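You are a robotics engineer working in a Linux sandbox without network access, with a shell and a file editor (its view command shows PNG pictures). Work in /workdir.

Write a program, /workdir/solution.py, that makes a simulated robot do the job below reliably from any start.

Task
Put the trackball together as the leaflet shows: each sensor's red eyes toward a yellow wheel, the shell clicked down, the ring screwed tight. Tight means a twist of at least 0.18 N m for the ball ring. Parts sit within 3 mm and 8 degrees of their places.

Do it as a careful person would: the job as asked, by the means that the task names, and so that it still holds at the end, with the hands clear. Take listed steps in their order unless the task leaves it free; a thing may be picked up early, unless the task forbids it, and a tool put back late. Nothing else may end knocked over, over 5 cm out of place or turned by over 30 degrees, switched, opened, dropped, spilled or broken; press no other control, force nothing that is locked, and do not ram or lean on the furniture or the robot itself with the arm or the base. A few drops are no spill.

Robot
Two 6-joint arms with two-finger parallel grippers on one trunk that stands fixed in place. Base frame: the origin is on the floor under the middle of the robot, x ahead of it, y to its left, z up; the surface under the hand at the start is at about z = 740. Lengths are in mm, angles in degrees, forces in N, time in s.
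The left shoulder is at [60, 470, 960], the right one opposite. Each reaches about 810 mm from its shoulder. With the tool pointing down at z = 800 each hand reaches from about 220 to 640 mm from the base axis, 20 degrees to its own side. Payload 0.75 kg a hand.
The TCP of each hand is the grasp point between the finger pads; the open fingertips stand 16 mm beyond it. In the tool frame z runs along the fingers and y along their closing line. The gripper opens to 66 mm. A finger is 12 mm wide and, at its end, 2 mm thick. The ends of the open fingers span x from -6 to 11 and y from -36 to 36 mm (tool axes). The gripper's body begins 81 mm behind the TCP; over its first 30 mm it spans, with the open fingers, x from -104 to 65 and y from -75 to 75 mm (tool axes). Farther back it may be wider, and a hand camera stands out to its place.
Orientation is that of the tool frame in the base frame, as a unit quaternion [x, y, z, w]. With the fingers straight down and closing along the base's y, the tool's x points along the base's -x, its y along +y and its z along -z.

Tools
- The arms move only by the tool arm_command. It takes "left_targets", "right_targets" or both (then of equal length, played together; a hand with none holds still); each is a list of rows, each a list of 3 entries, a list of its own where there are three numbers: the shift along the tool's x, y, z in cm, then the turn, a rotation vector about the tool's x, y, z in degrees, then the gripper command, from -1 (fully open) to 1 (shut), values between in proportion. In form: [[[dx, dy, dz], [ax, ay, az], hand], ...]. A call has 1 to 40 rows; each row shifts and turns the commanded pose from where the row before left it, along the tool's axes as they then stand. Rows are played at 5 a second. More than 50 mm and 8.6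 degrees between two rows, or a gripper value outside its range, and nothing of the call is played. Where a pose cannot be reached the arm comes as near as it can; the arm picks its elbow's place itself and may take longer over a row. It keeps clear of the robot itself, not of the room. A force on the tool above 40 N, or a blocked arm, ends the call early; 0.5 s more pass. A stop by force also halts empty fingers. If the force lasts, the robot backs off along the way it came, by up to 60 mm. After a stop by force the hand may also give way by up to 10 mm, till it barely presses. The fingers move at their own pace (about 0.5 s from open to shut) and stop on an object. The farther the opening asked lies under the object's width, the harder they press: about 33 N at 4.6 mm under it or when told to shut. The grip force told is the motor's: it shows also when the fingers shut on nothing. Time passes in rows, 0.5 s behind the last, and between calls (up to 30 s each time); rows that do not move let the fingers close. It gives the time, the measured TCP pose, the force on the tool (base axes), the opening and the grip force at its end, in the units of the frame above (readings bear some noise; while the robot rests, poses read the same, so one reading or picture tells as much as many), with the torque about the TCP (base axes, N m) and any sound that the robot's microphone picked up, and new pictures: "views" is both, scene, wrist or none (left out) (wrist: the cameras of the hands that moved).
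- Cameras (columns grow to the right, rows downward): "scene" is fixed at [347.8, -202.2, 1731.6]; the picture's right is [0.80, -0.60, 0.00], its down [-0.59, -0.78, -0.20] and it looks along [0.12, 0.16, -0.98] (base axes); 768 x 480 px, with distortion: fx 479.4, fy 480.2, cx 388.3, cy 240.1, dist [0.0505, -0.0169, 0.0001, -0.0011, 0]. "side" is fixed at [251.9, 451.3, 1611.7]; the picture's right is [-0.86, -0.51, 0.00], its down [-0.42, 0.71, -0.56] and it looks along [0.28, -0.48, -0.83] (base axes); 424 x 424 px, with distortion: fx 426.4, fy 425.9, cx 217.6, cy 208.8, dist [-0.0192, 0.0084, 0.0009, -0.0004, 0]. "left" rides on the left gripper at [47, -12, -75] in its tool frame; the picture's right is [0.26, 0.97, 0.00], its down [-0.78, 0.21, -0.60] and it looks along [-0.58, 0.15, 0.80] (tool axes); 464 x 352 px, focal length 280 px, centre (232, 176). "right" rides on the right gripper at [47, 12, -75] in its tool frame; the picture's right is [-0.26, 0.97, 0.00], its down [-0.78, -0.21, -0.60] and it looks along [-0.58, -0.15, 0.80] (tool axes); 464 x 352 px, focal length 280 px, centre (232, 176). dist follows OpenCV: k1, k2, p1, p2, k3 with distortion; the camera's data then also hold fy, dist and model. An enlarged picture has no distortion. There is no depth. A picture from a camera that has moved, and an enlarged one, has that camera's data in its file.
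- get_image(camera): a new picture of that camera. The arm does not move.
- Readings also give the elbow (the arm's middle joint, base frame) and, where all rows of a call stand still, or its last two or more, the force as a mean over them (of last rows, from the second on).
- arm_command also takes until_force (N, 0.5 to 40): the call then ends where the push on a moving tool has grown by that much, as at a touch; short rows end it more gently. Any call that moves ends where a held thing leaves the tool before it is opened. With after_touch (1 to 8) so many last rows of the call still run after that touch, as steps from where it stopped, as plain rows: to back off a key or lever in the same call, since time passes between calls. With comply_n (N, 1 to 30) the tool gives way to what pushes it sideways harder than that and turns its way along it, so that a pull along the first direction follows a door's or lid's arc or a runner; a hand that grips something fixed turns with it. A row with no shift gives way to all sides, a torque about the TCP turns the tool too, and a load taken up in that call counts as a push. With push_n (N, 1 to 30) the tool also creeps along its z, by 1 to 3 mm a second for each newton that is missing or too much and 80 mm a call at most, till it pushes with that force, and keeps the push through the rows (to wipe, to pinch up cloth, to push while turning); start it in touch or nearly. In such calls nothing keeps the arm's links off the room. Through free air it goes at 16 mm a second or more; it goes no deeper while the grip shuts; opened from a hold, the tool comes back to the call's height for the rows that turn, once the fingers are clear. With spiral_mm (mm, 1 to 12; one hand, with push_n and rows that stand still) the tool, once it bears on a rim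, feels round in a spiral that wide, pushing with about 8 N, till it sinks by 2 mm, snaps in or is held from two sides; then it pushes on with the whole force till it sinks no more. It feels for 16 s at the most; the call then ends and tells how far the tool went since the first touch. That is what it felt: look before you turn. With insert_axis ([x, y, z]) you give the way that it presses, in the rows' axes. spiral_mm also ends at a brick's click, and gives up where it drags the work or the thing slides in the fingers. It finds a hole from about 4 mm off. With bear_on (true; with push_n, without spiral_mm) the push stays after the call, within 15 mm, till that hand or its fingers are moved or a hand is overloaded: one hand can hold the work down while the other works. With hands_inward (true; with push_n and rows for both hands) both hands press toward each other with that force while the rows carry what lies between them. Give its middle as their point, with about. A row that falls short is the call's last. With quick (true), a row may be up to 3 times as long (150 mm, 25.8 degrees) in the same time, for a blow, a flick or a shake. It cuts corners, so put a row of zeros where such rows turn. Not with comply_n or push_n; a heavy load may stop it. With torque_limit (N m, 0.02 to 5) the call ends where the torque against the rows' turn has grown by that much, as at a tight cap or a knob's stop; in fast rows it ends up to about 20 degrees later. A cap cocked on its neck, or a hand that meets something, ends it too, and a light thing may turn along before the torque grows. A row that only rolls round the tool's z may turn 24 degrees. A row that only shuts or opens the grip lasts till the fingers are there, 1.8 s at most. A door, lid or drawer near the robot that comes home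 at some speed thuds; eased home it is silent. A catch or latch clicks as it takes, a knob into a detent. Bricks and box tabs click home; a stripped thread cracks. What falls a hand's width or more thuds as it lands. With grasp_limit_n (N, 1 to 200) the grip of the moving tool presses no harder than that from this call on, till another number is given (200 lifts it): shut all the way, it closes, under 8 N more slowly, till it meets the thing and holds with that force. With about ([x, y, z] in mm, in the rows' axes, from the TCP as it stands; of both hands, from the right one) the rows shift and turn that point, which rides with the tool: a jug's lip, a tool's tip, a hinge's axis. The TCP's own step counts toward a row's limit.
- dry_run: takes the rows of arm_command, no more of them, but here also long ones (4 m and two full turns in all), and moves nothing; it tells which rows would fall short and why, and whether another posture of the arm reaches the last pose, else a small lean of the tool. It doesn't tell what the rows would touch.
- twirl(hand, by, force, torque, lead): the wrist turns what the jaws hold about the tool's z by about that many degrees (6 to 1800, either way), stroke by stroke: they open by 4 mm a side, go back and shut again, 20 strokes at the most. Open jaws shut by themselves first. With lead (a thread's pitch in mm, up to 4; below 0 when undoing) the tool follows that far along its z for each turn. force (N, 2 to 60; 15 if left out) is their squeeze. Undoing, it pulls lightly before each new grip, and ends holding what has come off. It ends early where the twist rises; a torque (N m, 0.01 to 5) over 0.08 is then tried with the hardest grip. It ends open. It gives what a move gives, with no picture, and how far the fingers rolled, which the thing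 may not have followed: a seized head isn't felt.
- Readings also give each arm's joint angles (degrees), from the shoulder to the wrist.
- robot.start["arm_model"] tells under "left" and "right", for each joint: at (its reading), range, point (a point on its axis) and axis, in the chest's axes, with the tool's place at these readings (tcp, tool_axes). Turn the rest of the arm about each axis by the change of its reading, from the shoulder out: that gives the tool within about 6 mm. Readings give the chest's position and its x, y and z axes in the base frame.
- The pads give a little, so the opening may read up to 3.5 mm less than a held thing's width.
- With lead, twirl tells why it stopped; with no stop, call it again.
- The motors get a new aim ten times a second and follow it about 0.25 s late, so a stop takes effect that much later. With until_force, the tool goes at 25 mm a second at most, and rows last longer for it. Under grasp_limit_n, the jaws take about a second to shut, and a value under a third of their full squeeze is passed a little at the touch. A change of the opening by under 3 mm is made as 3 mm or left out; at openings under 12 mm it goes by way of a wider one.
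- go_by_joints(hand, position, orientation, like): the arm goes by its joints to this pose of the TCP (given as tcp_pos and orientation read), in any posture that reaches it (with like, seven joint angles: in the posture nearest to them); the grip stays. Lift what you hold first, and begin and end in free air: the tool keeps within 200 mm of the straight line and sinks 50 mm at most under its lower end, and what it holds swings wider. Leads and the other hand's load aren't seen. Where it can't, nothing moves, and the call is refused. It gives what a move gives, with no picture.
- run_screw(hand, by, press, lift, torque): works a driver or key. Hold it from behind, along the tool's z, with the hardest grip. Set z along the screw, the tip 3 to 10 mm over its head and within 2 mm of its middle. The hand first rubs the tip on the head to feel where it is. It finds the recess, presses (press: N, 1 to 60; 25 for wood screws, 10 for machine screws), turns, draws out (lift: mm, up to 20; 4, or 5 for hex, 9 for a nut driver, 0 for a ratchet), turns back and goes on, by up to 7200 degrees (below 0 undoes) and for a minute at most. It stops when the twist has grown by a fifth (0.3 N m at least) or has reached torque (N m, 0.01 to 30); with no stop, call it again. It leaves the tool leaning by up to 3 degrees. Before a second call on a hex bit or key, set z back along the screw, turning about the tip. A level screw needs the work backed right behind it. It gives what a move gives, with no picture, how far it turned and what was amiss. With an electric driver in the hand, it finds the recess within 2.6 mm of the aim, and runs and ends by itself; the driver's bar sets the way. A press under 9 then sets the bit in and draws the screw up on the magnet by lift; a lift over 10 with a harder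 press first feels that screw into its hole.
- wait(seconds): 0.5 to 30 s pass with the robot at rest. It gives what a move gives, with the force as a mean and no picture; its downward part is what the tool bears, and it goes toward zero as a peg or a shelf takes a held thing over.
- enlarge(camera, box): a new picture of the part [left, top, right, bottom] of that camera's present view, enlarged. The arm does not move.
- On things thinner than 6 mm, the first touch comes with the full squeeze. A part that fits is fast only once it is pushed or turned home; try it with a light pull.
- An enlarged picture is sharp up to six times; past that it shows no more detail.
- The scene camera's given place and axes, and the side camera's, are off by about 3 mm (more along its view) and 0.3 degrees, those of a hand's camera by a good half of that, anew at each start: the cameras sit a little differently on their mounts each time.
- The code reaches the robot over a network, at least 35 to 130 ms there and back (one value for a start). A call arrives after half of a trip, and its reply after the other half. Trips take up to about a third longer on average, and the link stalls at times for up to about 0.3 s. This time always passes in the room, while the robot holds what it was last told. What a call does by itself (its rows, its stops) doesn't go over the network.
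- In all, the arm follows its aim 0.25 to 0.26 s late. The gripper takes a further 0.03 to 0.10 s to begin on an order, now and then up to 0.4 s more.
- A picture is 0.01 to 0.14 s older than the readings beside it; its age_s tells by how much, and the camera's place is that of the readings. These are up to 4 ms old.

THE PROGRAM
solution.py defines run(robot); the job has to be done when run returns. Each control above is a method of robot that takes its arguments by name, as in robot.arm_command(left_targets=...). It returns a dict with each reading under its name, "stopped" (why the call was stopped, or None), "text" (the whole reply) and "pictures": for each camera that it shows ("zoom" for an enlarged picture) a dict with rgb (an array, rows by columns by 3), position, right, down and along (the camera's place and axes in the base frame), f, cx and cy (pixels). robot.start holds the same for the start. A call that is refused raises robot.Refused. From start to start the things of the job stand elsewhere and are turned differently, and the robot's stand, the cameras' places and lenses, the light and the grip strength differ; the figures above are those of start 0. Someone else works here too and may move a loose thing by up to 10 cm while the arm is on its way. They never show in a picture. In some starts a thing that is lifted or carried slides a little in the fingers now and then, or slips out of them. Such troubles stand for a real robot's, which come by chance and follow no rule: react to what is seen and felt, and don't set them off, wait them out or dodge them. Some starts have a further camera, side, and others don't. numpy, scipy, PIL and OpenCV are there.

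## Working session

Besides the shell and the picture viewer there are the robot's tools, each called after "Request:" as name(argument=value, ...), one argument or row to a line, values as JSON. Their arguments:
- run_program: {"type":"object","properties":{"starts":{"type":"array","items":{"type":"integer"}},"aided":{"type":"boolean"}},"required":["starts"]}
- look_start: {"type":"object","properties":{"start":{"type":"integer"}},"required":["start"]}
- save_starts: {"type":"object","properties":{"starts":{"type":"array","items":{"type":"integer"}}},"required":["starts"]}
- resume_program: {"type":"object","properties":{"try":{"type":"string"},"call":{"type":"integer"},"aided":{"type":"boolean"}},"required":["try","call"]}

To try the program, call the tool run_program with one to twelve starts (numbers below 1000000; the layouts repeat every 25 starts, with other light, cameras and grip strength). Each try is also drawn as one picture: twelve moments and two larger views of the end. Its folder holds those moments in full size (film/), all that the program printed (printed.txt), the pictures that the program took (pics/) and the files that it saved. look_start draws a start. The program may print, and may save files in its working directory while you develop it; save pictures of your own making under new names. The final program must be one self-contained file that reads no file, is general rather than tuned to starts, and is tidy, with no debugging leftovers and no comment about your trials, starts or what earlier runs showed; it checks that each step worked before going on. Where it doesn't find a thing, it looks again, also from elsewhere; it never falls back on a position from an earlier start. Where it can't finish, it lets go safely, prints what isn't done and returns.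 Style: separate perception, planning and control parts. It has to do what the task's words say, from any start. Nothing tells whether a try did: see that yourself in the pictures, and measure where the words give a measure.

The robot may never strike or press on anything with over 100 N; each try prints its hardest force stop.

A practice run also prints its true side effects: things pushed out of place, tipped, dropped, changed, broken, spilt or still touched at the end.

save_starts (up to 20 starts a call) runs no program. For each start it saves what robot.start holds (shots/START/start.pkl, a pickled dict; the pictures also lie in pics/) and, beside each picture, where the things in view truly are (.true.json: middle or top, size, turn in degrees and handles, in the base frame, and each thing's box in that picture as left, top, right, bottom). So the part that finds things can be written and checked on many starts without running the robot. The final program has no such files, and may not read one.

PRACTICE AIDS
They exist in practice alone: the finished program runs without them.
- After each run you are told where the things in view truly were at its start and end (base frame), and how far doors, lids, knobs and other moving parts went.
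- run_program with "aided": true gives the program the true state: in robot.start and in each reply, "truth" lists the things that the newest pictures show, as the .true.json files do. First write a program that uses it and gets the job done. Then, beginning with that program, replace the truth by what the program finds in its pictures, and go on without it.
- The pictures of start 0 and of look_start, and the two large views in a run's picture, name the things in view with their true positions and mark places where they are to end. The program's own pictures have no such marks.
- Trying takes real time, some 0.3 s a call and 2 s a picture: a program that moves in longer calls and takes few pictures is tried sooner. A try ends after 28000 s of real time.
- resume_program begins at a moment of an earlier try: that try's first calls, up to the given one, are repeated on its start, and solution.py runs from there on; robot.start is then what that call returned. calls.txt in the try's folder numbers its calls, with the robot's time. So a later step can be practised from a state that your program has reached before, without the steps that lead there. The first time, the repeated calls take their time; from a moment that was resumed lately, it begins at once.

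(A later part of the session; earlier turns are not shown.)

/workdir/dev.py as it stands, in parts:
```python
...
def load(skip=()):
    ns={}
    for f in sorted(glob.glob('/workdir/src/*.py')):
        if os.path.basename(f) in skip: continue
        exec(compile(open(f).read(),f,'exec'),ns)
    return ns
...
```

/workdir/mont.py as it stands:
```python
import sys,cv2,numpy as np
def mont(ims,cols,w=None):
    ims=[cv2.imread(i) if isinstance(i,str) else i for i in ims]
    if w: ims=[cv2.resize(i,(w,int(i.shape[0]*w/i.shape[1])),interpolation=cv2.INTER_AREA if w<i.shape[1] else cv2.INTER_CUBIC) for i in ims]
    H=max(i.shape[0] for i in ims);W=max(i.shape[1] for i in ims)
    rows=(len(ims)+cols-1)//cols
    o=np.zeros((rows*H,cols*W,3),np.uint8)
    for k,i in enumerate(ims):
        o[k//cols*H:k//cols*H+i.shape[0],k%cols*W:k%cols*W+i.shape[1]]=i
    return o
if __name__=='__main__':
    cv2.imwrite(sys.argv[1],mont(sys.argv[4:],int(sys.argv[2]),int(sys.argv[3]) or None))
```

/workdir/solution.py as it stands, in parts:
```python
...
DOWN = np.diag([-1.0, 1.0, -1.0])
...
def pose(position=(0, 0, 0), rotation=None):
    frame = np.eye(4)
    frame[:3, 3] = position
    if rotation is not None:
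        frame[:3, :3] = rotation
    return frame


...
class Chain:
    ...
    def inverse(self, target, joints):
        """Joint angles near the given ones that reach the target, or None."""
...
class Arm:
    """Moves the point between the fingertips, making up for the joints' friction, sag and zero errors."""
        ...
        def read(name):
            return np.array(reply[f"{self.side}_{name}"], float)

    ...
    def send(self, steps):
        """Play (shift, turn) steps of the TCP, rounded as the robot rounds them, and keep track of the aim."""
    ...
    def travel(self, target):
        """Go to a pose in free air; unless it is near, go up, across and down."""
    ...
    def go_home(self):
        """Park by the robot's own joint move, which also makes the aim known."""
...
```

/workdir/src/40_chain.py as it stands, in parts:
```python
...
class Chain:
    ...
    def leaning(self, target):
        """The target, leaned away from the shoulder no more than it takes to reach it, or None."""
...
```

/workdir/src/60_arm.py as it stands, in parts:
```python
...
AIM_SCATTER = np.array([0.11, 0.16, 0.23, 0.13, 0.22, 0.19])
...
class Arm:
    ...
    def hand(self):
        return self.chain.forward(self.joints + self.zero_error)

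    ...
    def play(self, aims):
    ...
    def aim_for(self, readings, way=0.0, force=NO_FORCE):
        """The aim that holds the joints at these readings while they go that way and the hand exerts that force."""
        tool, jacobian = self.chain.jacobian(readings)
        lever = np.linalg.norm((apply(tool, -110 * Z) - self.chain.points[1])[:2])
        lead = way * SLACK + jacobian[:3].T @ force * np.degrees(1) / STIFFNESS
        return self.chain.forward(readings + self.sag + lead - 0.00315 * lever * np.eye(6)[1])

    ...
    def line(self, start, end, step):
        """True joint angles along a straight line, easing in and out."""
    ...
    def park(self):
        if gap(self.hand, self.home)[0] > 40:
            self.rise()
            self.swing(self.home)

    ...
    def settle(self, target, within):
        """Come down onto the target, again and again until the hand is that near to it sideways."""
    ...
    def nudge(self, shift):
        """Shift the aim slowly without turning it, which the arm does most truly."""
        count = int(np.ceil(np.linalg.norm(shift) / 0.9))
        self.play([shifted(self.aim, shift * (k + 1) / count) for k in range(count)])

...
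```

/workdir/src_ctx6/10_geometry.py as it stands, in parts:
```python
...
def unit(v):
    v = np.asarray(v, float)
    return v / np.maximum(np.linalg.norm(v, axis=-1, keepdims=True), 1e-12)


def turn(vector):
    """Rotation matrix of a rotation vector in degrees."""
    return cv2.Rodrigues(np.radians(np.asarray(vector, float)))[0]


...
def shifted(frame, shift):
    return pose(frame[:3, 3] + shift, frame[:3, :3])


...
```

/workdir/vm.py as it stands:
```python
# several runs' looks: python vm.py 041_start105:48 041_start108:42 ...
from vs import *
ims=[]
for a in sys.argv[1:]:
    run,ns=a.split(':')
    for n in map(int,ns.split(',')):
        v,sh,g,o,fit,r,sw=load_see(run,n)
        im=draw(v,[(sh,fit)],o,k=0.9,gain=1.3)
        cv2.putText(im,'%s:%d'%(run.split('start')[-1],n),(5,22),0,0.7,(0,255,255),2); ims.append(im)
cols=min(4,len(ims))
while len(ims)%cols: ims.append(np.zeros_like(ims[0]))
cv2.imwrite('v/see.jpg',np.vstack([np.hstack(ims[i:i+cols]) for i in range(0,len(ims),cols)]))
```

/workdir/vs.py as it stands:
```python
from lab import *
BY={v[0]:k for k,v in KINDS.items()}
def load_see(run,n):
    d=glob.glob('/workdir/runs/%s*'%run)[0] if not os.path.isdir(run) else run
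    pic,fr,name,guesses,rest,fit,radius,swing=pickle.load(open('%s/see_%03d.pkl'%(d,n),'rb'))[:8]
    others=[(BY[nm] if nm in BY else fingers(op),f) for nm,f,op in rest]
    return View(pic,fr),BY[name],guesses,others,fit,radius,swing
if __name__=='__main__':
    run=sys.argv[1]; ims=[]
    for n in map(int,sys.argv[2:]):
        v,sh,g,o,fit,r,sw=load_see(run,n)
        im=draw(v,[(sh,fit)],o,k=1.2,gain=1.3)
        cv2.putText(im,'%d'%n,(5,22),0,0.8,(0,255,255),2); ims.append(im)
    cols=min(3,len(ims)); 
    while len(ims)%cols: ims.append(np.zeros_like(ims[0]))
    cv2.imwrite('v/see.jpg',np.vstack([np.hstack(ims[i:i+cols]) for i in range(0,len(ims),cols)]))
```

View /workdir/v/a.jpg

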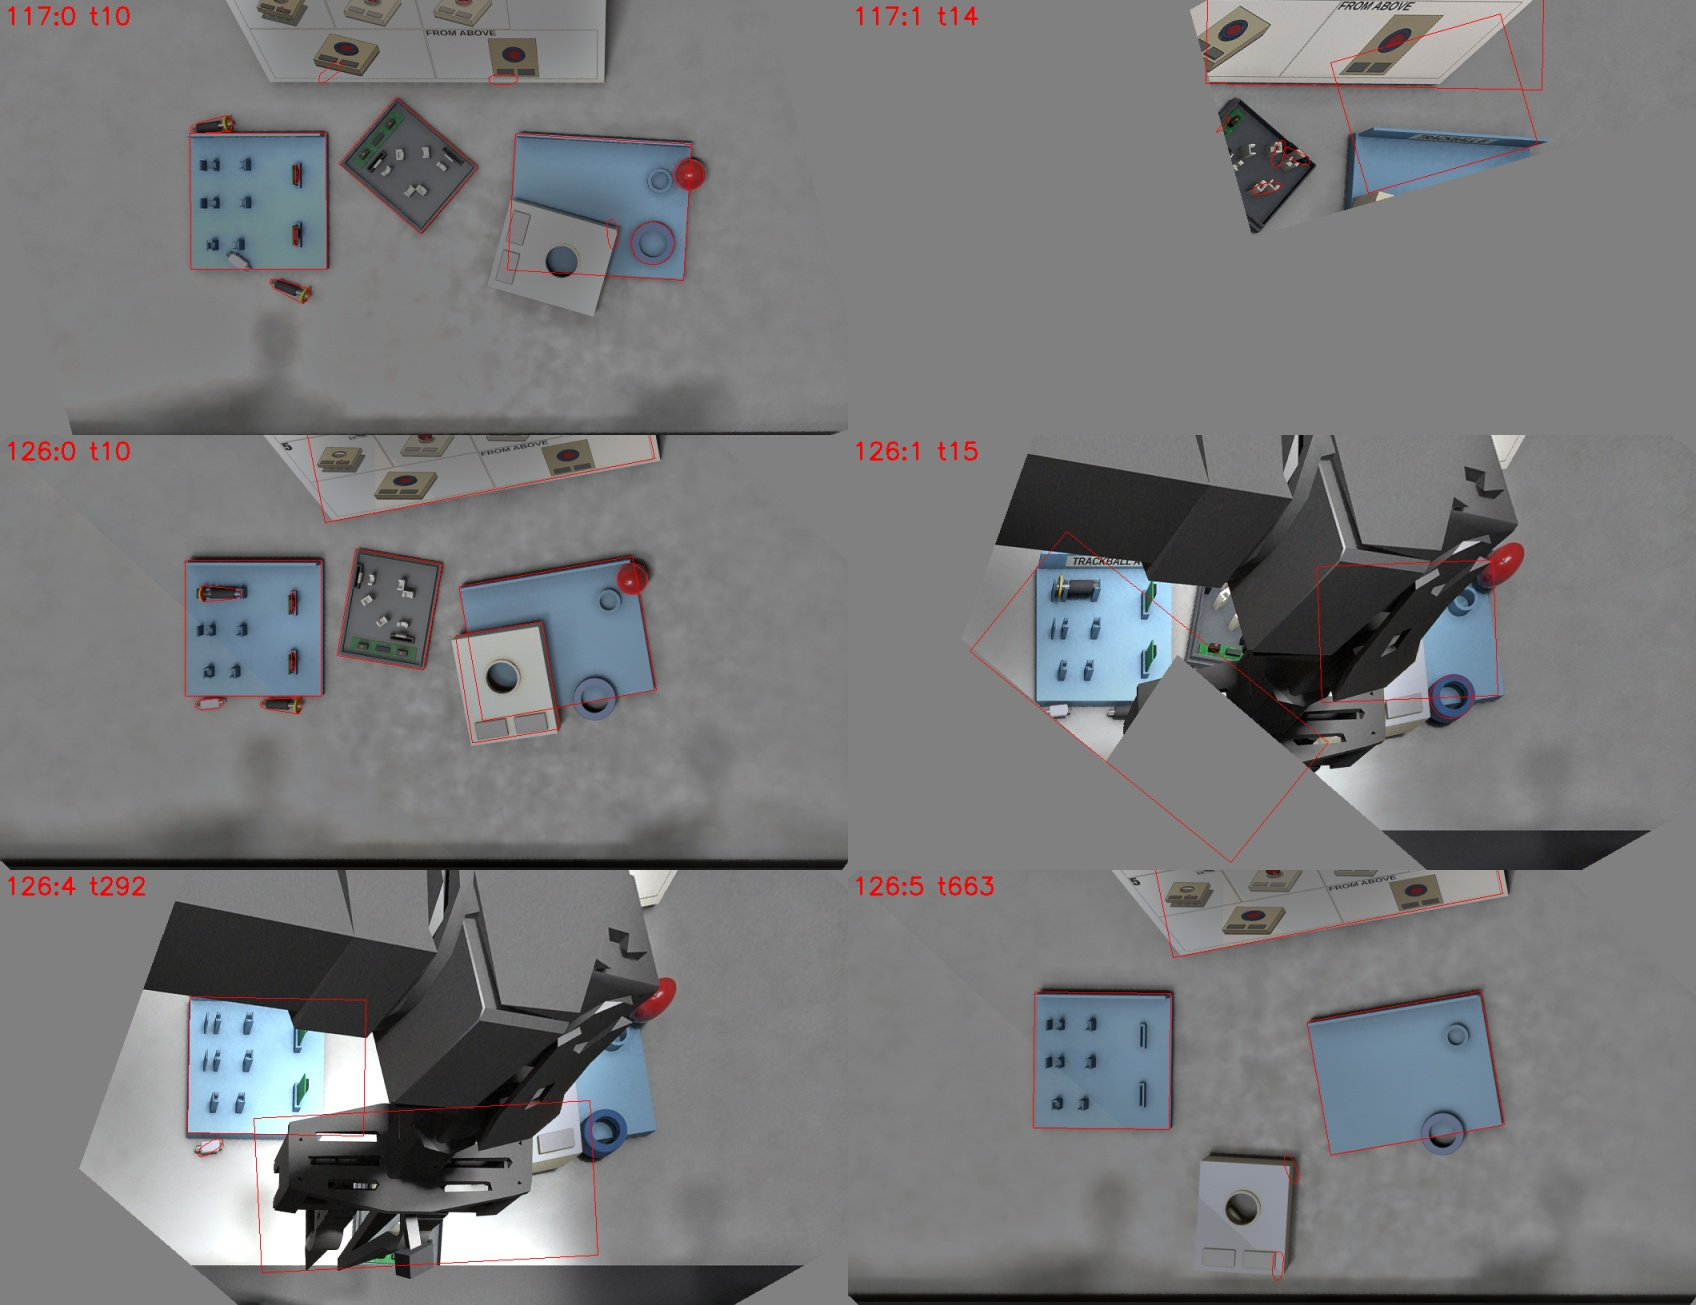

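```bash
cd /workdir; for s in 111 107 113; do echo == $s; grep -v -e ' roll ' -e '   base ' -e survey -e 'see#.* base' -e holder runs/041_start$s/printed.txt | awk '/^ *[0-9]+ pick/{buf=""} {buf=buf"\n"$0} /^Setback/{print buf; buf=""}' | grep -v -e ' haul ' | cut -c1-125 | head -42; done
```

```text
== 111

 125 pick encoder roller left [548.0 138.0 754.6 | -6.5 -0.2 yaw 177.9] cost 42 w 12.0 24 prog 1 tilt 6
 137   see#15 encoder roller r6 s0.90 l0.95 /1 n399 (-0.18 -1.08 -0.55 | 1.4 -1.8 -0.2)
 141    settled 3 (-0.51 -0.76 -0.50 | 0.2 -0.1 -0.0)
 143       sink (1.06 -0.39 -9.00 | 0.1 0.0 -0.2) lag 0.6 [-1.9  0.7  2.7]
 144       sink (0.58 -0.32 -6.53 | 0.1 0.0 -0.0) lag 2.1 [-3.6  3.6  6.1]
 146       sink (0.67 -0.22 -6.32 | 0.1 0.0 -0.0) lag 5.9 [-11.3   7.3   9.4]
 146    width 24.8
Setback: the grip on the encoder roller failed.

 183 pick encoder roller left [546.6 138.1 755.6 | -6.7 -0.1 yaw 179.0] cost 51 w 12.0 24 prog 1 tilt 21
 195   see#19 encoder roller r6 s0.89 l0.65 /1 n402 (-6.20 -0.34 3.08 | 0.2 1.1 -0.1)
 198    settled 2 (-1.10 -0.51 -1.25 | 0.1 -0.3 -0.0)
 200       sink (-3.29 -1.28 -7.85 | 0.2 -0.4 0.2) lag -1.0 [0.6 0.6 1.5]
 202       sink (-2.46 -1.92 -5.54 | 0.3 -0.4 0.1) lag 0.5 [ 0.8 -1.4  2.8]
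 203       sink (-2.49 -1.96 -5.32 | 0.3 -0.4 -0.0) lag 4.3 [-2.1  1.6  6.6]
 205       sink (-2.74 -2.22 -5.22 | 0.3 -0.6 -0.1) lag 8.3 [-2.   0.5 10.6]
 205    width 24.4
Setback: the grip on the encoder roller failed.

 236 pick encoder roller left [546.2 137.9 754.5 | -6.7 -0.1 yaw 179.1] cost 63 w 12.0 24 prog 1 tilt 27
 248   see#23 encoder roller r6 s0.80 l0.85 /3 n363 (-4.30 0.51 5.22 | 0.7 1.2 0.1)
 252    settled 2 (-0.50 0.63 -0.21 | -0.2 -0.1 -0.2)
 254       sink (3.28 1.97 -10.03 | -0.4 0.0 -0.0) lag 2.5 [ 1.9 -1.9  1.8]
 255       sink (1.88 2.91 -6.58 | -0.5 0.1 0.2) lag 2.8 [-1.5  1.3  1.9]
 257       sink (1.25 3.51 -5.68 | -0.4 0.4 0.3) lag 5.7 [ 5.7 -8.4  7. ]
 257    width 24.4
Setback: the grip on the encoder roller failed.

 293 pick encoder roller left [546.1 138.1 754.9 | -6.7 -0.1 yaw 179.1] cost 66 w 12.0 24 prog 1 tilt 27
 306   see#27 encoder roller r6 s0.92 l0.67 /3 n418 (-7.14 0.29 5.91 | -0.1 1.9 -0.1)
 311    settled 3 (0.92 -0.54 0.77 | 0.0 0.1 -0.2)
 313       sink (-2.80 -1.95 -8.52 | 0.3 0.0 -0.2) lag 2.0 [ 3.1 -3.1  1.8]
 314       sink (-2.18 -2.74 -6.76 | 0.4 -0.1 -0.1) lag 4.1 [ 0.9 -0.7  3. ]
 316       sink (-2.27 -3.27 -6.12 | 0.4 -0.5 0.1) lag 7.6 [ 6.4 -8.5  6.8]
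 316    width 24.1
Setback: the grip on the encoder roller failed.

 350 pick encoder roller left [546.0 137.9 754.1 | -6.7 -0.1 yaw 179.1] cost 104 w 12.0 24 prog 1 tilt 27
 364   see#31 encoder roller r6 s0.77 l0.87 /3 n348 (-4.46 0.24 4.15 | 1.0 1.0 -0.1)
 367    settled 2 (0.39 -0.38 -0.37 | -0.1 0.1 0.1)
 369       sink (5.51 1.70 -11.15 | -0.6 0.4 -0.1) lag 3.9 [ 1.8 -1.9  1.8]
== 107

 203 pick encoder roller left [586.7 238.4 757.3 | -5.8 -0.1 yaw 88.8] cost 87 w 12.0 17 prog 1 tilt 18
 208   see#18 encoder roller r6 s0.82 l0.84 /3 n363 (-0.64 0.05 1.09 | 0.1 1.6 -0.0)
 213    settled 3 (-0.63 0.38 0.52 | -0.1 -0.1 0.0)
 215       sink (2.66 1.14 -9.75 | -0.4 -0.2 -0.2) lag 2.8 [-3.7  1.6  4.1]
 217       sink (2.71 0.85 -9.53 | -0.3 -0.1 0.2) lag 6.6 [-9.3  4.6  9.7]
 217    width 17.3
Setback: the grip on the encoder roller failed.
== 113

  30 pick base right [578.0 -21.2 740.1 | -0.1 -0.0 yaw -25.2] cost 52 w 7.65 20.65 prog 0.6 tilt 30
  35    settled 1 (0.64 0.11 -0.78 | -0.1 -0.0 -0.1)
  37       sink (6.99 -0.53 -9.15 | 0.0 0.5 0.0) lag 2.4 [-4.  -3.3  2.8]
  38       sink (2.66 -0.03 -3.98 | -0.1 -0.0 -0.1) lag -0.2 [-9.4 -9.8  3.4]
  40       sink (2.53 -0.28 -2.27 | -0.0 0.2 -0.1) lag 2.2 [-6.9 -6.2  3.4]
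  41       sink (-0.54 0.07 1.92 | -0.1 -0.0 -0.1) lag 0.3 [-9.  -8.1  3.4]
  41    at (-0.54 0.07 1.92 | -0.1 -0.0 -0.1)
  43    width 7.3
Setback: the right arm was stopped in row 4 (right hand): the held thing left the tool; the commanded pose is now the measure

  93 pick base right [457.4 -7.7 740.0 | -0.0 0.0 yaw -31.3] cost 10 w 7.65 20.65 prog 1.0 tilt 10
 107    settled 6 (-0.42 -0.67 0.11 | 0.1 -0.3 0.1)
 109       sink (1.57 -1.06 -8.80 | 0.2 -0.2 0.0) lag 1.1 [0.6 0.9 2.6]
 110       sink (0.84 -1.12 -5.17 | 0.2 -0.2 0.0) lag 1.4 [1.1 0.5 2.8]
 112       sink (-0.12 -1.33 -1.78 | 0.2 -0.2 -0.0) lag 1.9 [0.2 1.3 1.6]
 113       sink (-0.38 -0.79 0.81 | 0.2 -0.2 -0.0) lag 1.0 [-0.5  0.3  3.3]
 113    at (-0.38 -0.79 0.81 | 0.2 -0.2 -0.0)
 114    width 7.3
Setback: the right arm was stopped in row 5 (right hand): the held thing left the tool; the commanded pose is now the measure

 291 pick encoder roller left [589.0 167.9 759.6 | -5.2 -0.2 yaw -84.1] cost 122 w 52.0 65.0 prog 0 tilt 24
 304   see#20 encoder roller r6 s0.81 l0.43 /2 n362 (-1.36 1.13 0.15 | 0.1 0.7 0.3)
 313    settled 7 (-1.80 0.13 -1.33 | 0.0 -0.3 -0.2)
 315       sink (-6.93 -0.16 -12.54 | 0.2 -0.6 -0.0) lag 4.3 [ 1.5 -1.6  9.1]
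 316       sink (-7.11 -0.38 -12.38 | 0.2 -0.7 -0.0) lag 8.3 [-3.6  2.5 11. ]
 316    width 64.5
Setback: the grip on the encoder roller failed.

 413 pick encoder roller left [300.1 237.7 746.0 | -4.9 -0.1 yaw -0.1] cost 5 w 12.0 24 prog 1 tilt 5
 416   see#27 encoder roller r6 s0.94 l0.85 /1 n416 (-0.74 0.32 0.86 | -0.3 -0.1 -0.0)
 418    settled 1 (0.34 -0.57 0.56 | -0.1 0.0 0.3)
 420       sink (1.26 -0.14 -7.08 | -0.2 0.0 0.2) lag -0.3 [ 1.5 -0.6  3.2]
 421       sink (0.99 -0.25 -3.86 | -0.2 0.0 0.2) lag 0.5 [ 1.7 -1.1  2.8]
 423       sink (0.71 -0.16 0.27 | -0.2 -0.1 0.0) lag 0.2 [1.4 0.2 3.6]
 423    at (0.71 -0.16 0.27 | -0.2 -0.1 0.0)
 424    width 10.5
 427   see#28 encoder roller r5 s0.88 l0.91 /1 n326 (0.96 0.10 1.10 | 0.5 0.1 -0.2)
 427 seat encoder roller left
 439   see#31 encoder roller r5 s0.88 l0.82 /1 n339 (-0.04 -0.04 0.35 | 0.5 0.6 0.1)
 443    settled 2 (0.20 -0.35 -0.31 | 0.2 0.2 -0.1)
 445       sink (0.45 -0.78 -11.02 | 0.3 0.3 -0.1) lag 1.2 [ 0.1 -0.4  1.3]
```

```bash
cd /workdir; export OMP_NUM_THREADS=1 OPENBLAS_NUM_THREADS=1; grep -e 'see#1[2-9]' -e 'see#2[0-3]' runs/041_start111/printed.txt | cut -c1-120; grep -B6 -A1 'not where' runs/041_start118/printed.txt | grep -v -e sink -e '   base' | cut -c1-170 | head -24; python vm.py 041_start111:14,15,18,19 041_start107:17,18 041_start113:19,20
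```

```text
 115   see#12 encoder roller r4 s0.91 l0.90 /1 n363 (-0.01 0.31 -0.57 | 0.4 -0.5 0.0)
 125   see#13 roller holder r16 s0.98 l1.00 /3 n112 (2.88 7.85 -13.11 | -3.1 -4.6 0.2)
 125   see#14 encoder roller r18 s0.85 l0.68 /5 n387 (-0.75 -2.93 6.61 | 3.2 6.4 -3.2)
 137   see#15 encoder roller r6 s0.90 l0.95 /1 n399 (-0.18 -1.08 -0.55 | 1.4 -1.8 -0.2)
 172   see#16 base r30 s0.81 l0.91 /3 n364 (-8.72 2.92 5.69 | -0.2 1.8 -1.2)
 183   see#17 roller holder r16 s0.98 l1.00 /3 n136 (9.28 1.18 -11.20 | -0.2 -5.8 -0.1)
 183   see#18 encoder roller r18 s0.79 l0.69 /5 n361 (0.64 -3.04 7.55 | 2.1 6.6 -1.5)
 195   see#19 encoder roller r6 s0.89 l0.65 /1 n402 (-6.20 -0.34 3.08 | 0.2 1.1 -0.1)
 225   see#20 base r30 s0.83 l0.92 /3 n373 (-9.65 2.35 7.05 | 0.6 2.6 -0.4)
 236   see#21 roller holder r16 s0.99 l1.00 /3 n147 (10.93 -1.18 -10.11 | 0.3 -5.6 0.4)
 236   see#22 encoder roller r18 s0.78 l0.73 /5 n341 (1.08 -2.84 6.56 | 3.2 6.6 -1.2)
 248   see#23 encoder roller r6 s0.80 l0.85 /3 n363 (-4.30 0.51 5.22 | 0.7 1.2 0.1)
1154   see#120 shell r12 s0.94 l0.97 /4 n139 (-3.33 1.27 0.11 | -0.7 0.4 0.5)
1154   see#121 ring r4 s0.83 l0.88 /1 n196 (0.05 -0.77 0.83 | 0.5 -0.6 1.2)
1208   see#122 shell r12 s0.92 l0.99 /2 n197 (0.20 -2.55 0.15 | 0.7 -0.6 -0.4)
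1208   see#123 ring r4 s0.83 l0.84 /1 n200 (-0.04 0.36 -1.27 | 0.6 0.1 0.5)
1249   see#124 shell r12 s0.97 l1.00 /1 n119 (1.71 0.26 0.19 | 0.1 0.3 -0.2)
1249   see#125 ring r4 s0.85 l0.88 /1 n204 (-0.42 -0.07 -2.48 | -0.1 0.3 1.7)
  55       haul [ 0.36 -0.68  1.64] [ 1.21 -0.23  0.  ] [12.5 -5.4 -4.3] 7.4
  57       haul [ 0.27 -0.2   1.88] [ 1.23 -0.24  0.  ] [10.1 -4.9 -7.3] 7.3
  59       haul [3.17 0.4  1.91] [ 1.49 -0.21  0.  ] [10.3 -3.4 -5.9] 7.3
  61       haul [-0.19 -0.89  1.73] [ 1.47 -0.28  0.  ] [10.4 -5.3 -4.7] 7.3
  67   see#3 base r12 s0.30 l0.73 /4 n139 (4.76 -2.56 6.30 | 4.4 -1.4 6.6)
  67   see#4 base r30 s0.41 l0.65 /6 n200 (7.10 10.09 5.16 | -2.4 -1.1 8.0)
Setback: the base is not where it was.
  76 survey scene shell(480 -142 748;64) base(295 24 741;-83) leaflet(707 146 740;-91) roller (502 215 739;-83) shell h(520 -190 740;-77) ball(534 -260 769;171) ring(457 
--
 145   see#14 encoder roller r4 s0.92 l0.87 /1 n386 (0.52 0.27 -0.68 | 0.4 -0.7 0.0)
 155   see#15 roller holder r16 s0.00 l0.00 /1 n0 (0.00 0.00 0.00 | 0.0 0.0 0.0)
 155   see#16 encoder roller r18 s0.91 l0.51 /5 n194 (2.69 0.96 -1.48 | 0.4 6.7 -1.5)
 155 pick encoder roller left [607.8 139.6 746.5 | -6.7 -0.1 yaw 101.9] cost 144 w 20.0 27 prog 0 tilt 32
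 158   see#17 encoder roller r6 s0.97 l0.09 /2 n263 (-1.13 -0.10 0.02 | -0.2 -0.5 0.3)
Setback: the encoder roller is not where it was.
 169 survey scene shell(480 -142 748;64) base(295 24 741;-83) leaflet(707 146 740;-91) roller (502 215 739;-83) shell h(520 -190 740;-77) ball(534 -260 769;171) ring(458 
 179   see#18 base r30 s0.84 l0.98 /3 n374 (-0.56 -2.06 0.25 | -0.3 0.1 0.3)
 190   see#19 roller holder r16 s0.00 l0.00 /1 n0 (0.00 0.00 0.00 | 0.0 0.0 0.0)
 190   see#20 encoder roller r18 s0.93 l0.49 /5 n197 (3.23 -0.76 -1.67 | -1.2 6.6 -1.3)
 190 pick encoder roller left [609.3 140.6 746.3 | -6.5 -0.1 yaw 101.8] cost 148 w 20.0 27 prog 0 tilt 32
 193   see#21 encoder roller r6 s0.96 l0.09 /1 n266 (-0.94 0.38 0.12 | -0.1 -0.4 0.2)
Setback: the encoder roller is not where it was.
 204 survey scene shell(480 -142 748;64) base(295 24 741;-83) leaflet(707 146 740;-91) roller (502 215 739;-83) shell h(520 -190 740;-77) ball(534 -260 769;171) ring(457 
 214   see#22 base r30 s0.85 l0.99 /3 n379 (-0.08 -0.84 0.19 | -0.1 0.0 -0.0)
```

View /workdir/v/see.jpg

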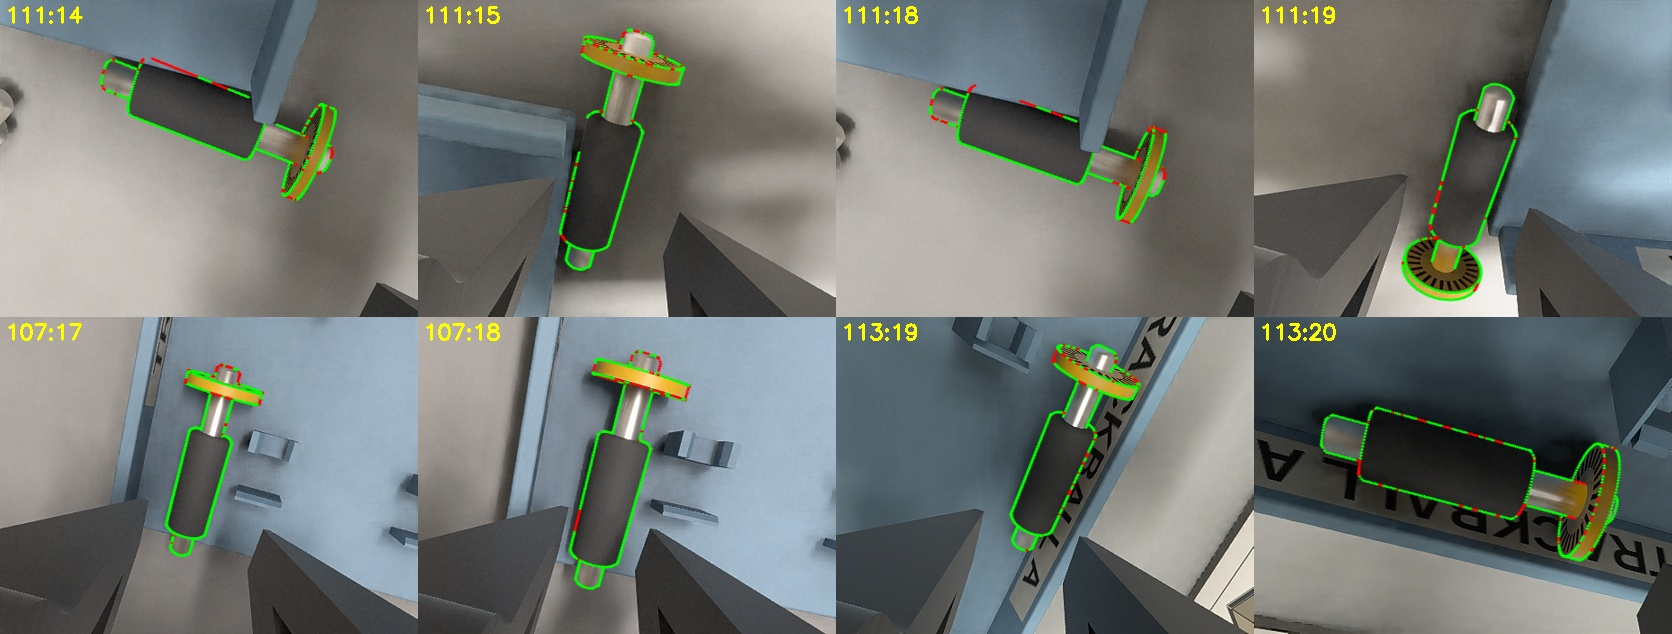

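```bash
cd /workdir; cp -r src src_ctx7; cp solution.py solution_041.py; cat build.py; cat dev.py | head -30; cat > exp_ik.py <<'E'
def run(robot):
    out=open('exp.txt','w')
    arms=[Arm(robot,'left'),Arm(robot,'right')]
    for a in arms: a.go_home()
    a=arms[0]
    a.travel(pose((300,150,830),DOWN))
    def P(tag):
        print(tag,np.round(a.joints,3),np.round(a.chain.inverse(a.aim,a.joints)-a.joints,3),file=out)
    Z0=np.zeros(3)
    def rows(*r): a.send([(np.array(s,float),np.array(t,float)) for s,t in r]+[(Z0,Z0)])
    rows((Z0,Y*3)); P('pre')
    for k in range(8): rows((Z0,Y*0.1)); P('pitch .1')
    for k in range(8): rows((Z0,Y*0.1),(Z0,Z*1.5),(Z0,-Z*1.5)); P('pitch .1 flick')
    for k in range(8): rows((Z0,Y*0.1),(Z0,Z*3),(Z0,-Z*3)); P('pitch .1 flick3')
    rows((Z*10,Z0)); P('pre')
    for k in range(8): rows((Z*0.3,Z0)); P('z .3')
    for k in range(8): rows((Z*0.3,Z0),(Z0,Z*1.5),(Z0,-Z*1.5)); P('z .3 flick')
    for k in range(6): rows((Z0,Z0),(Z0,Z0),(Z0,Z0)); P('rest')
    out.close()
E
cat > mk.py <<'E'
# python mk.py exp.py : library + experiment -> solution.py
import sys,glob
src=''.join(open(f).read()+'\n\n' for f in sorted(glob.glob('/workdir/src/*.py')))
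open('/workdir/solution.py','w').write(src+open(sys.argv[1]).read())
E
python mk.py exp_ik.py
```

```text
import glob,sys,re
final='--final' in sys.argv
parts=[]
for f in sorted(glob.glob('/workdir/src/*.py')):
    lines=open(f).read().splitlines()
    if final: lines=[l for l in lines if not l.rstrip().endswith('#dev')]
    t='\n'.join(lines).strip('\n')
    if t: parts.append(t)
s='\n\n\n'.join(parts)+'\n'
open('/workdir/solution.py','w').write(s)
compile(s,'solution.py','exec'); print(len(s.splitlines()),'lines', 'final' if final else 'dev')
# dev helper: exec the source parts into one namespace
import glob,pickle,sys,json,os
def load(skip=()):
    ns={}
    for f in sorted(glob.glob('/workdir/src/*.py')):
        if os.path.basename(f) in skip: continue
        exec(compile(open(f).read(),f,'exec'),ns)
    return ns
NS=load(); globals().update(NS)
np.set_printoptions(suppress=True,precision=2,linewidth=200)
from mont import mont
def draw(view,items,others=(),k=2,gain=1.0,img=None):
    im=view.rgb[...,::-1] if img is None else img
    if gain!=1: im=(255*(im/255.)**(1/gain)).astype(np.uint8)
    im=cv2.resize(im,None,fx=k,fy=k,interpolation=cv2.INTER_CUBIC)
    for shape,frame in items:
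        o=Outline(view,shape,frame,others,most=3000)
        if len(o.index)==0: continue
        m=np.abs(o.crossings(frame,3)[0]).min(1)
        for p,mm,st in zip(o.locate(frame)[0],m,o.step):
            c=(0,255,0) if abs(mm)<1 else (0,0,255)
            cv2.circle(im,tuple(int(x) for x in np.round(((p+.5)*k-.5)*16)),12,c,-1,cv2.LINE_AA,4)
    return im
def refine(make,params,free,groups,rounds=(5,3,3,2),fixed_pose=False,spacing=0.7,slack=(20,20,20,10,10,10),most=1500):
    """groups: list of dict(views, frame, others); fits free params of make(params)->solids"""
    P=dict(params)
    for reach in rounds:
        sh=Shape(make(P),spacing)
        # derivative of sample points by nearest corners
        D=[]
```

Request:
run_program(
  starts=[0],
)

```text
start 0: the program ran to its end; ended at 66 s after 52 calls; force stops 0; side effects: none; picture: runs/042_start0/film.png
truly, at the start (base frame, mm): trackball base middle [450.0, 11.0, 752.0], turned 162.0 degrees; encoder roller middle [482.0, 124.0, 748.0], turned 6.0 degrees; sensor board middle [552.0, 168.0, 762.0], turned -90.0 degrees; encoder roller middle [488.0, 211.0, 758.0], turned -23.0 degrees; sensor board middle [478.0, 168.0, 762.0], turned -90.0 degrees; idler roller middle [505.0, 353.0, 746.0], turned -20.0 degrees; tracker ball middle [557.0, -292.0, 773.0], turned -93.0 degrees; trackball shell middle [521.0, -172.0, 766.0], turned -93.0 degrees; ball ring middle [491.0, -312.0, 755.0], turned 76.0 degrees; shell holder middle [525.0, -218.0, 754.0], turned -93.0 degrees; roller holder middle [520.0, 220.0, 754.0], turned -90.0 degrees
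truly, at the end (base frame, mm): trackball base middle [450.0, 11.0, 752.0], turned 162.0 degrees; encoder roller middle [482.0, 124.0, 748.0], turned 6.0 degrees; sensor board middle [552.0, 168.0, 762.0], turned -90.0 degrees; encoder roller middle [488.0, 211.0, 758.0], turned -23.0 degrees; sensor board middle [478.0, 168.0, 762.0], turned -90.0 degrees; idler roller middle [505.0, 353.0, 746.0], turned -20.0 degrees; tracker ball middle [557.0, -292.0, 773.0], turned -93.0 degrees; trackball shell middle [521.0, -172.0, 766.0], turned -93.0 degrees; ball ring middle [491.0, -312.0, 755.0], turned 76.0 degrees; roller holder middle [520.0, 220.0, 754.0], turned -90.0 degrees; shell holder middle [525.0, -218.0, 754.0], turned -93.0 degrees
```

```bash
cd /workdir; cat runs/042_start0/exp.txt | cut -c1-130
```

```text
pre [ 52.28  21.   104.63   2.95  57.07  49.87] [-0.26 -0.52 -0.57 -0.04 -0.2  -0.14]
pitch .1 [ 52.25  20.97 104.68   3.04  56.97  49.78] [-0.26 -0.46 -0.67 -0.03 -0.02 -0.14]
pitch .1 [ 52.24  20.98 104.64   3.03  57.    49.78] [-0.29 -0.43 -0.68  0.06  0.04 -0.22]
pitch .1 [ 52.23  20.99 104.62   3.04  57.    49.88] [-0.32 -0.41 -0.72  0.14  0.12 -0.41]
pitch .1 [ 52.22  21.   104.61   3.03  57.01  49.76] [-0.35 -0.38 -0.76  0.24  0.2  -0.37]
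pitch .1 [ 52.24  20.99 104.71   3.28  57.4   49.64] [-0.4  -0.33 -0.92  0.07 -0.1  -0.34]
pitch .1 [ 52.16  21.09 104.57   3.27  57.45  49.57] [-0.36 -0.39 -0.83  0.17 -0.07 -0.35]
pitch .1 [ 52.1   21.16 104.5    3.38  57.52  49.46] [-0.34 -0.43 -0.82  0.16 -0.05 -0.32]
pitch .1 [ 52.15  21.14 104.53   3.27  57.43  49.55] [-0.42 -0.37 -0.9   0.34  0.12 -0.5 ]
pitch .1 flick [ 52.14  21.28 104.29   3.47  57.86  48.65] [-0.46 -0.47 -0.72  0.24 -0.22  0.31]
pitch .1 flick [ 51.91  21.35 104.24   3.85  57.98  48.43] [-0.26 -0.51 -0.72 -0.06 -0.26  0.45]
pitch .1 flick [ 51.94  21.39 104.14   3.92  57.79  48.31] [-0.33 -0.51 -0.68 -0.04  0.02  0.49]
pitch .1 flick [ 51.84  21.3  104.26   3.84  57.84  48.59] [-0.26 -0.39 -0.85  0.12  0.06  0.12]
pitch .1 flick [ 51.8   21.43 104.04   4.02  57.94  48.24] [-0.27 -0.48 -0.69  0.04  0.04  0.39]
pitch .1 flick [ 51.71  21.46 103.97   3.92  58.07  48.21] [-0.22 -0.47 -0.67  0.22 -0.    0.35]
pitch .1 flick [ 51.65  21.48 103.94   4.29  58.06  47.83] [-0.19 -0.46 -0.7  -0.07  0.1   0.65]
pitch .1 flick [ 51.66  21.55 103.79   4.13  58.47  48.06] [-0.24 -0.49 -0.6   0.18 -0.23  0.33]
pitch .1 flick3 [ 51.66  21.59 103.85   4.5   58.19  47.84] [-0.28 -0.49 -0.72 -0.11  0.14  0.47]
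pitch .1 flick3 [ 51.62  21.61 103.78   4.41  58.32  47.85] [-0.28 -0.48 -0.7   0.07  0.1   0.37]
pitch .1 flick3 [ 51.62  21.58 103.82   4.31  58.23  48.13] [-0.31 -0.42 -0.8   0.25  0.28  0.02]
pitch .1 flick3 [ 51.58  21.61 103.77   4.8   58.65  47.49] [-0.3  -0.41 -0.8  -0.15 -0.06  0.58]
pitch .1 flick3 [ 51.56  21.68 103.69   4.61  58.67  47.58] [-0.33 -0.44 -0.78  0.12  0.01  0.41]
pitch .1 flick3 [ 51.55  21.74 103.6    4.9   58.93  47.41] [-0.35 -0.46 -0.74 -0.09 -0.16  0.5 ]
pitch .1 flick3 [ 51.55  21.77 103.49   4.73  59.    47.87] [-0.39 -0.46 -0.69  0.17 -0.15 -0.04]
pitch .1 flick3 [ 51.4   21.78 103.51   5.06  58.82  47.07] [-0.28 -0.42 -0.76 -0.08  0.12  0.68]
pre [ 51.38  22.68 103.45   5.09  57.32  47.51] [-0.15 -0.33 -0.05 -0.01 -0.02  0.17]
z .3 [ 51.41  22.73 103.42   5.    57.39  47.6 ] [-0.19 -0.35  0.    0.08 -0.14  0.08]
z .3 [ 51.35  22.77 103.41   5.1   57.44  47.49] [-0.12 -0.36  0.03 -0.02 -0.24  0.19]
z .3 [ 51.36  22.85 103.42   5.01  57.27  47.54] [-0.13 -0.41  0.04  0.08 -0.12  0.14]
z .3 [ 51.32  22.89 103.4    5.11  57.32  47.44] [-0.09 -0.43  0.07 -0.01 -0.22  0.23]
z .3 [ 51.32  22.88 103.45   5.11  57.28  47.55] [-0.08 -0.38  0.05 -0.02 -0.24  0.12]
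z .3 [ 51.38  22.95 103.51   5.02  57.07  47.65] [-0.14 -0.42  0.01  0.07 -0.07  0.02]
z .3 [ 51.38  22.95 103.55   5.03  57.02  47.65] [-0.14 -0.39 -0.02  0.07 -0.08  0.02]
z .3 [ 51.38  22.92 103.77   5.04  56.84  47.62] [-0.13 -0.33 -0.22  0.07  0.06  0.04]
z .3 flick [ 51.36  22.93 103.86   5.04  56.75  47.48] [-0.11 -0.31 -0.29  0.07  0.1   0.18]
z .3 flick [ 51.34  23.18 103.69   5.24  56.99  47.12] [-0.08 -0.53 -0.1  -0.13 -0.19  0.54]
z .3 flick [ 51.38  23.18 103.75   4.96  56.85  47.55] [-0.12 -0.49 -0.15  0.15 -0.1   0.11]
z .3 flick [ 51.35  23.21 103.75   5.16  56.98  47.29] [-0.1  -0.5  -0.13 -0.05 -0.27  0.36]
z .3 flick [ 51.35  23.15 103.88   5.34  56.58  47.28] [-0.09 -0.4  -0.24 -0.23  0.08  0.37]
z .3 flick [ 51.34  23.42 103.81   5.07  56.48  47.31] [-0.08 -0.64 -0.15  0.06  0.13  0.34]
z .3 flick [ 51.36  23.37 103.9    5.08  56.77  47.21] [-0.09 -0.56 -0.22  0.04 -0.21  0.44]
z .3 flick [ 51.37  23.38 103.96   5.08  56.19  47.66] [-0.1  -0.55 -0.26  0.05  0.32 -0.02]
rest [ 51.38  23.36 104.04   5.08  56.13  47.66] [-0.1  -0.53 -0.34  0.04  0.38 -0.01]
rest [ 51.38  23.37 104.08   5.09  56.08  47.66] [-0.11 -0.53 -0.39  0.04  0.43 -0.01]
rest [ 51.37  23.43 104.     5.09  56.26  47.64] [-0.09 -0.6  -0.31  0.03  0.25  0.  ]
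rest [ 51.38  23.46 103.96   5.09  56.27  47.66] [-0.11 -0.62 -0.27  0.03  0.23 -0.02]
rest [ 51.38  23.44 104.02   5.1   56.23  47.65] [-0.1  -0.6  -0.33  0.03  0.27 -0.01]
rest [ 51.38  23.44 104.07   5.1   56.19  47.65] [-0.11 -0.6  -0.37  0.03  0.32 -0.  ]
```

```bash
cd /workdir; cat > exp_sink.py <<'E'
def settle2(a, target, within, way, feed):
    deep = a.chain.inverse(shifted(target, way * 12), a.joints) - a.chain.inverse(target, a.joints)
    ways = np.clip(deep / 0.08, -1, 1)
    for attempt in range(12):
        over = shifted(target, -way * 2.5)
        first = a.line(a.hand, over, 3.0)
        second = a.line(over, target, 3.0)
        here, aims = a.joints, []
        readings = np.array(first) - a.zero_error
        w = np.clip(np.diff(np.r_[[here], readings], axis=0) * len(first) / 0.06, -1, 1)
        aims += [a.aim_for(j, x) for j, x in zip([here, *readings], [w[0], *w])]
        aims += [aims[-1], a.aim_for(readings[-1], ways)] + [a.aim_for(j - a.zero_error, ways) for j in second]
        a.sag_spread += (AIM_SCATTER / 3) ** 2 * 0.2
        a.play(aims + aims[-1:])
        short = second[-1] - a.zero_error - a.joints
        moved = (np.abs(second[-1] - first[-1]) > 0.06) | (np.abs(w[-1]) > 0.9)
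        gain = moved * a.sag_spread / (a.sag_spread + AIM_SCATTER ** 2)
        a.sag += gain * np.clip(short, -1, 1); a.sag_spread *= 1 - gain
        miss = np.abs(a.hand[:3, 3] - target[:3, 3])
        if max(*miss[:2], miss[2] - 1.0) < within * (1 + max(0, attempt - 4) / 4):
            return attempt + 1
    return 13

def run(robot):
    global log
    rec=[]; cnt=[0]
    def log(*w):
        if 'settled' in w[0]: cnt[0]=w[1]
    rng=np.random.default_rng(1)
    arms=[Arm(robot,'left'),Arm(robot,'right')]
    for a in arms: a.go_home()
    for a in arms:
      for pi,(x,y,lean) in enumerate([(295,35,0),(300,-10,0),(460,170,0),(550,140,20),(585,240,20),(400,250,0)]):
        for rep in range(4):
          for mode in (0,1,2):
            spin=rng.uniform(-80,80)
            p=np.array([x+rng.uniform(-15,15),a.sign*y+rng.uniform(-15,15),830])
            across=unit(np.cross(p-a.chain.points[1],Z))
            goal=a.chain.leaning(pose(p,turn(across*lean)@turn(Z*spin)@DOWN))
            try:
                a.travel(shifted(goal,np.r_[rng.normal(size=2)*8,40]))
                a.travel(shifted(goal,np.r_[rng.normal(size=2)*1,19]))
                t=shifted(goal,Z*12)
                try:
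                    if mode==0: a.settle(t,0.6); n=cnt[0]
                    else: n=settle2(a,t,0.6,-Z,False)
                except Setback: n=13
                E=[(a.hand-goal)[:3,3]]; J=[a.joints]
                for k in range(3):
                    e=(a.hand-goal)[:3,3]*[1,1,0]
                    a.nudge(-Z*4-(0.7*e if mode==2 else 0)); E.append((a.hand-goal)[:3,3]); J.append(a.joints)
                rec.append((a.side,pi,mode,n,np.array(E),unit((p-a.chain.points[1])*[1,1,0]),np.array(J)))
            except Setback as s: pass
        pickle.dump(rec,open('exp.pkl','wb'))
      a.park()
E
python mk.py exp_sink.py
```

```text
(no output)
```

Request:
run_program(
  starts=[0],
)

```text
start 0: the program ran to its end; ended at 2376 s after 1277 calls; force stops 0; side effects: none; picture: runs/043_start0/film.png
truly, at the start (base frame, mm): trackball base middle [450.0, 11.0, 752.0], turned 162.0 degrees; encoder roller middle [482.0, 124.0, 748.0], turned 6.0 degrees; sensor board middle [552.0, 168.0, 762.0], turned -90.0 degrees; encoder roller middle [488.0, 211.0, 758.0], turned -23.0 degrees; sensor board middle [478.0, 168.0, 762.0], turned -90.0 degrees; idler roller middle [505.0, 353.0, 746.0], turned -20.0 degrees; tracker ball middle [557.0, -292.0, 773.0], turned -93.0 degrees; trackball shell middle [521.0, -172.0, 766.0], turned -93.0 degrees; ball ring middle [491.0, -312.0, 755.0], turned 76.0 degrees; shell holder middle [525.0, -218.0, 754.0], turned -93.0 degrees; roller holder middle [520.0, 220.0, 754.0], turned -90.0 degrees
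truly, at the end (base frame, mm): trackball base middle [450.0, 11.0, 752.0], turned 162.0 degrees; encoder roller middle [482.0, 124.0, 748.0], turned 6.0 degrees; sensor board middle [552.0, 168.0, 762.0], turned -90.0 degrees; encoder roller middle [488.0, 211.0, 758.0], turned -23.0 degrees; sensor board middle [478.0, 168.0, 762.0], turned -90.0 degrees; idler roller middle [505.0, 353.0, 746.0], turned -20.0 degrees; tracker ball middle [557.0, -292.0, 773.0], turned -93.0 degrees; trackball shell middle [521.0, -172.0, 766.0], turned -93.0 degrees; ball ring middle [491.0, -312.0, 755.0], turned 76.0 degrees
```

```bash
cd /workdir; python build.py; cat > an_sink.py <<'E'
import pickle,numpy as np,sys
np.set_printoptions(suppress=True,precision=2,linewidth=200)
R=pickle.load(open(sys.argv[1]+'/exp.pkl','rb')); print(len(R))
for grp,ps in (('near',(0,1,5)),('far',(2,3,4))):
  for m in sorted({r[2] for r in R}):
    S=[r for r in R if r[2]==m and r[1] in ps]
    rad=np.array([r[4]@r[5] for r in S]); tan=np.array([r[4]@np.cross([0,0,1],r[5]) for r in S]); z=np.array([r[4][:,2] for r in S])
    print(grp,m,'n',np.mean([r[3] for r in S]).round(1),'rad mean',rad.mean(0),'rms',np.sqrt((rad**2).mean(0)),'tan rms',np.sqrt((tan**2).mean(0)),'z',z.mean(0),'max',np.abs(rad).max().round(1))
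for p in range(6):
    S=[r for r in R if r[1]==p and r[2]<2]
    print(p,np.array([r[4]@r[5] for r in S]).mean(0),np.array([r[4]@r[5] for r in S]).std(0),np.diff(np.array([r[6] for r in S]),axis=1).mean(0)[:,[1,2,4]].ravel())
E
python an_sink.py runs/043_start0
```

```text
2012 lines dev
144
near 0 n 2.8 rad mean [-0.05  0.25  0.25  0.22] rms [0.27 0.5  0.46 0.51] tan rms [0.39 0.37 0.42 0.42] z [11.67  8.52  4.77  0.99] max 1.2
near 1 n 2.3 rad mean [ 0.05  0.21 -0.02 -0.05] rms [0.34 0.49 0.46 0.68] tan rms [0.31 0.27 0.26 0.29] z [12.24  8.61  4.51  0.64] max 1.1
near 2 n 2.6 rad mean [-0.05  0.16 -0.1  -0.12] rms [0.33 0.58 0.57 0.54] tan rms [0.3  0.28 0.35 0.25] z [12.02  8.6   4.75  0.62] max 1.3
far 0 n 2.9 rad mean [0.15 0.33 0.32 0.28] rms [0.35 0.79 1.26 1.31] tan rms [0.38 0.4  0.43 0.44] z [12.29  9.3   5.43  1.46] max 3.8
far 1 n 3.1 rad mean [0.02 0.12 0.12 0.06] rms [0.35 0.45 0.51 0.42] tan rms [0.29 0.28 0.29 0.31] z [12.21  8.99  5.05  1.07] max 1.2
far 2 n 2.3 rad mean [ 0.02 -0.05  0.09 -0.  ] rms [0.33 0.45 0.46 0.78] tan rms [0.33 0.3  0.26 0.27] z [12.18  8.74  5.    0.94] max 1.9
0 [-0.07  0.05  0.17 -0.02] [0.31 0.43 0.48 0.52] [ 0.28  0.22 -0.52  0.29  0.26 -0.59  0.3   0.26 -0.54]
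1 [0.05 0.51 0.26 0.27] [0.28 0.36 0.38 0.57] [ 0.15  0.25 -0.54  0.23  0.4  -0.6   0.23  0.29 -0.54]
2 [0.09 0.14 0.4  0.28] [0.3  0.56 0.46 0.38] [ 0.22  0.22 -0.47  0.33  0.23 -0.6   0.33  0.29 -0.6 ]
3 [0.15 0.39 0.2  0.09] [0.33 0.74 1.39 1.37] [ 0.25  0.15 -0.45  0.23  0.33 -0.59  0.31  0.26 -0.55]
4 [0.01 0.14 0.07 0.14] [0.37 0.44 0.66 0.83] [ 0.29  0.17 -0.48  0.3   0.29 -0.62  0.31  0.19 -0.53]
5 [ 0.03  0.12 -0.1   0.  ] [0.32 0.38 0.39 0.64] [ 0.43  0.22 -0.66  0.37  0.3  -0.68  0.45  0.2  -0.65]
```

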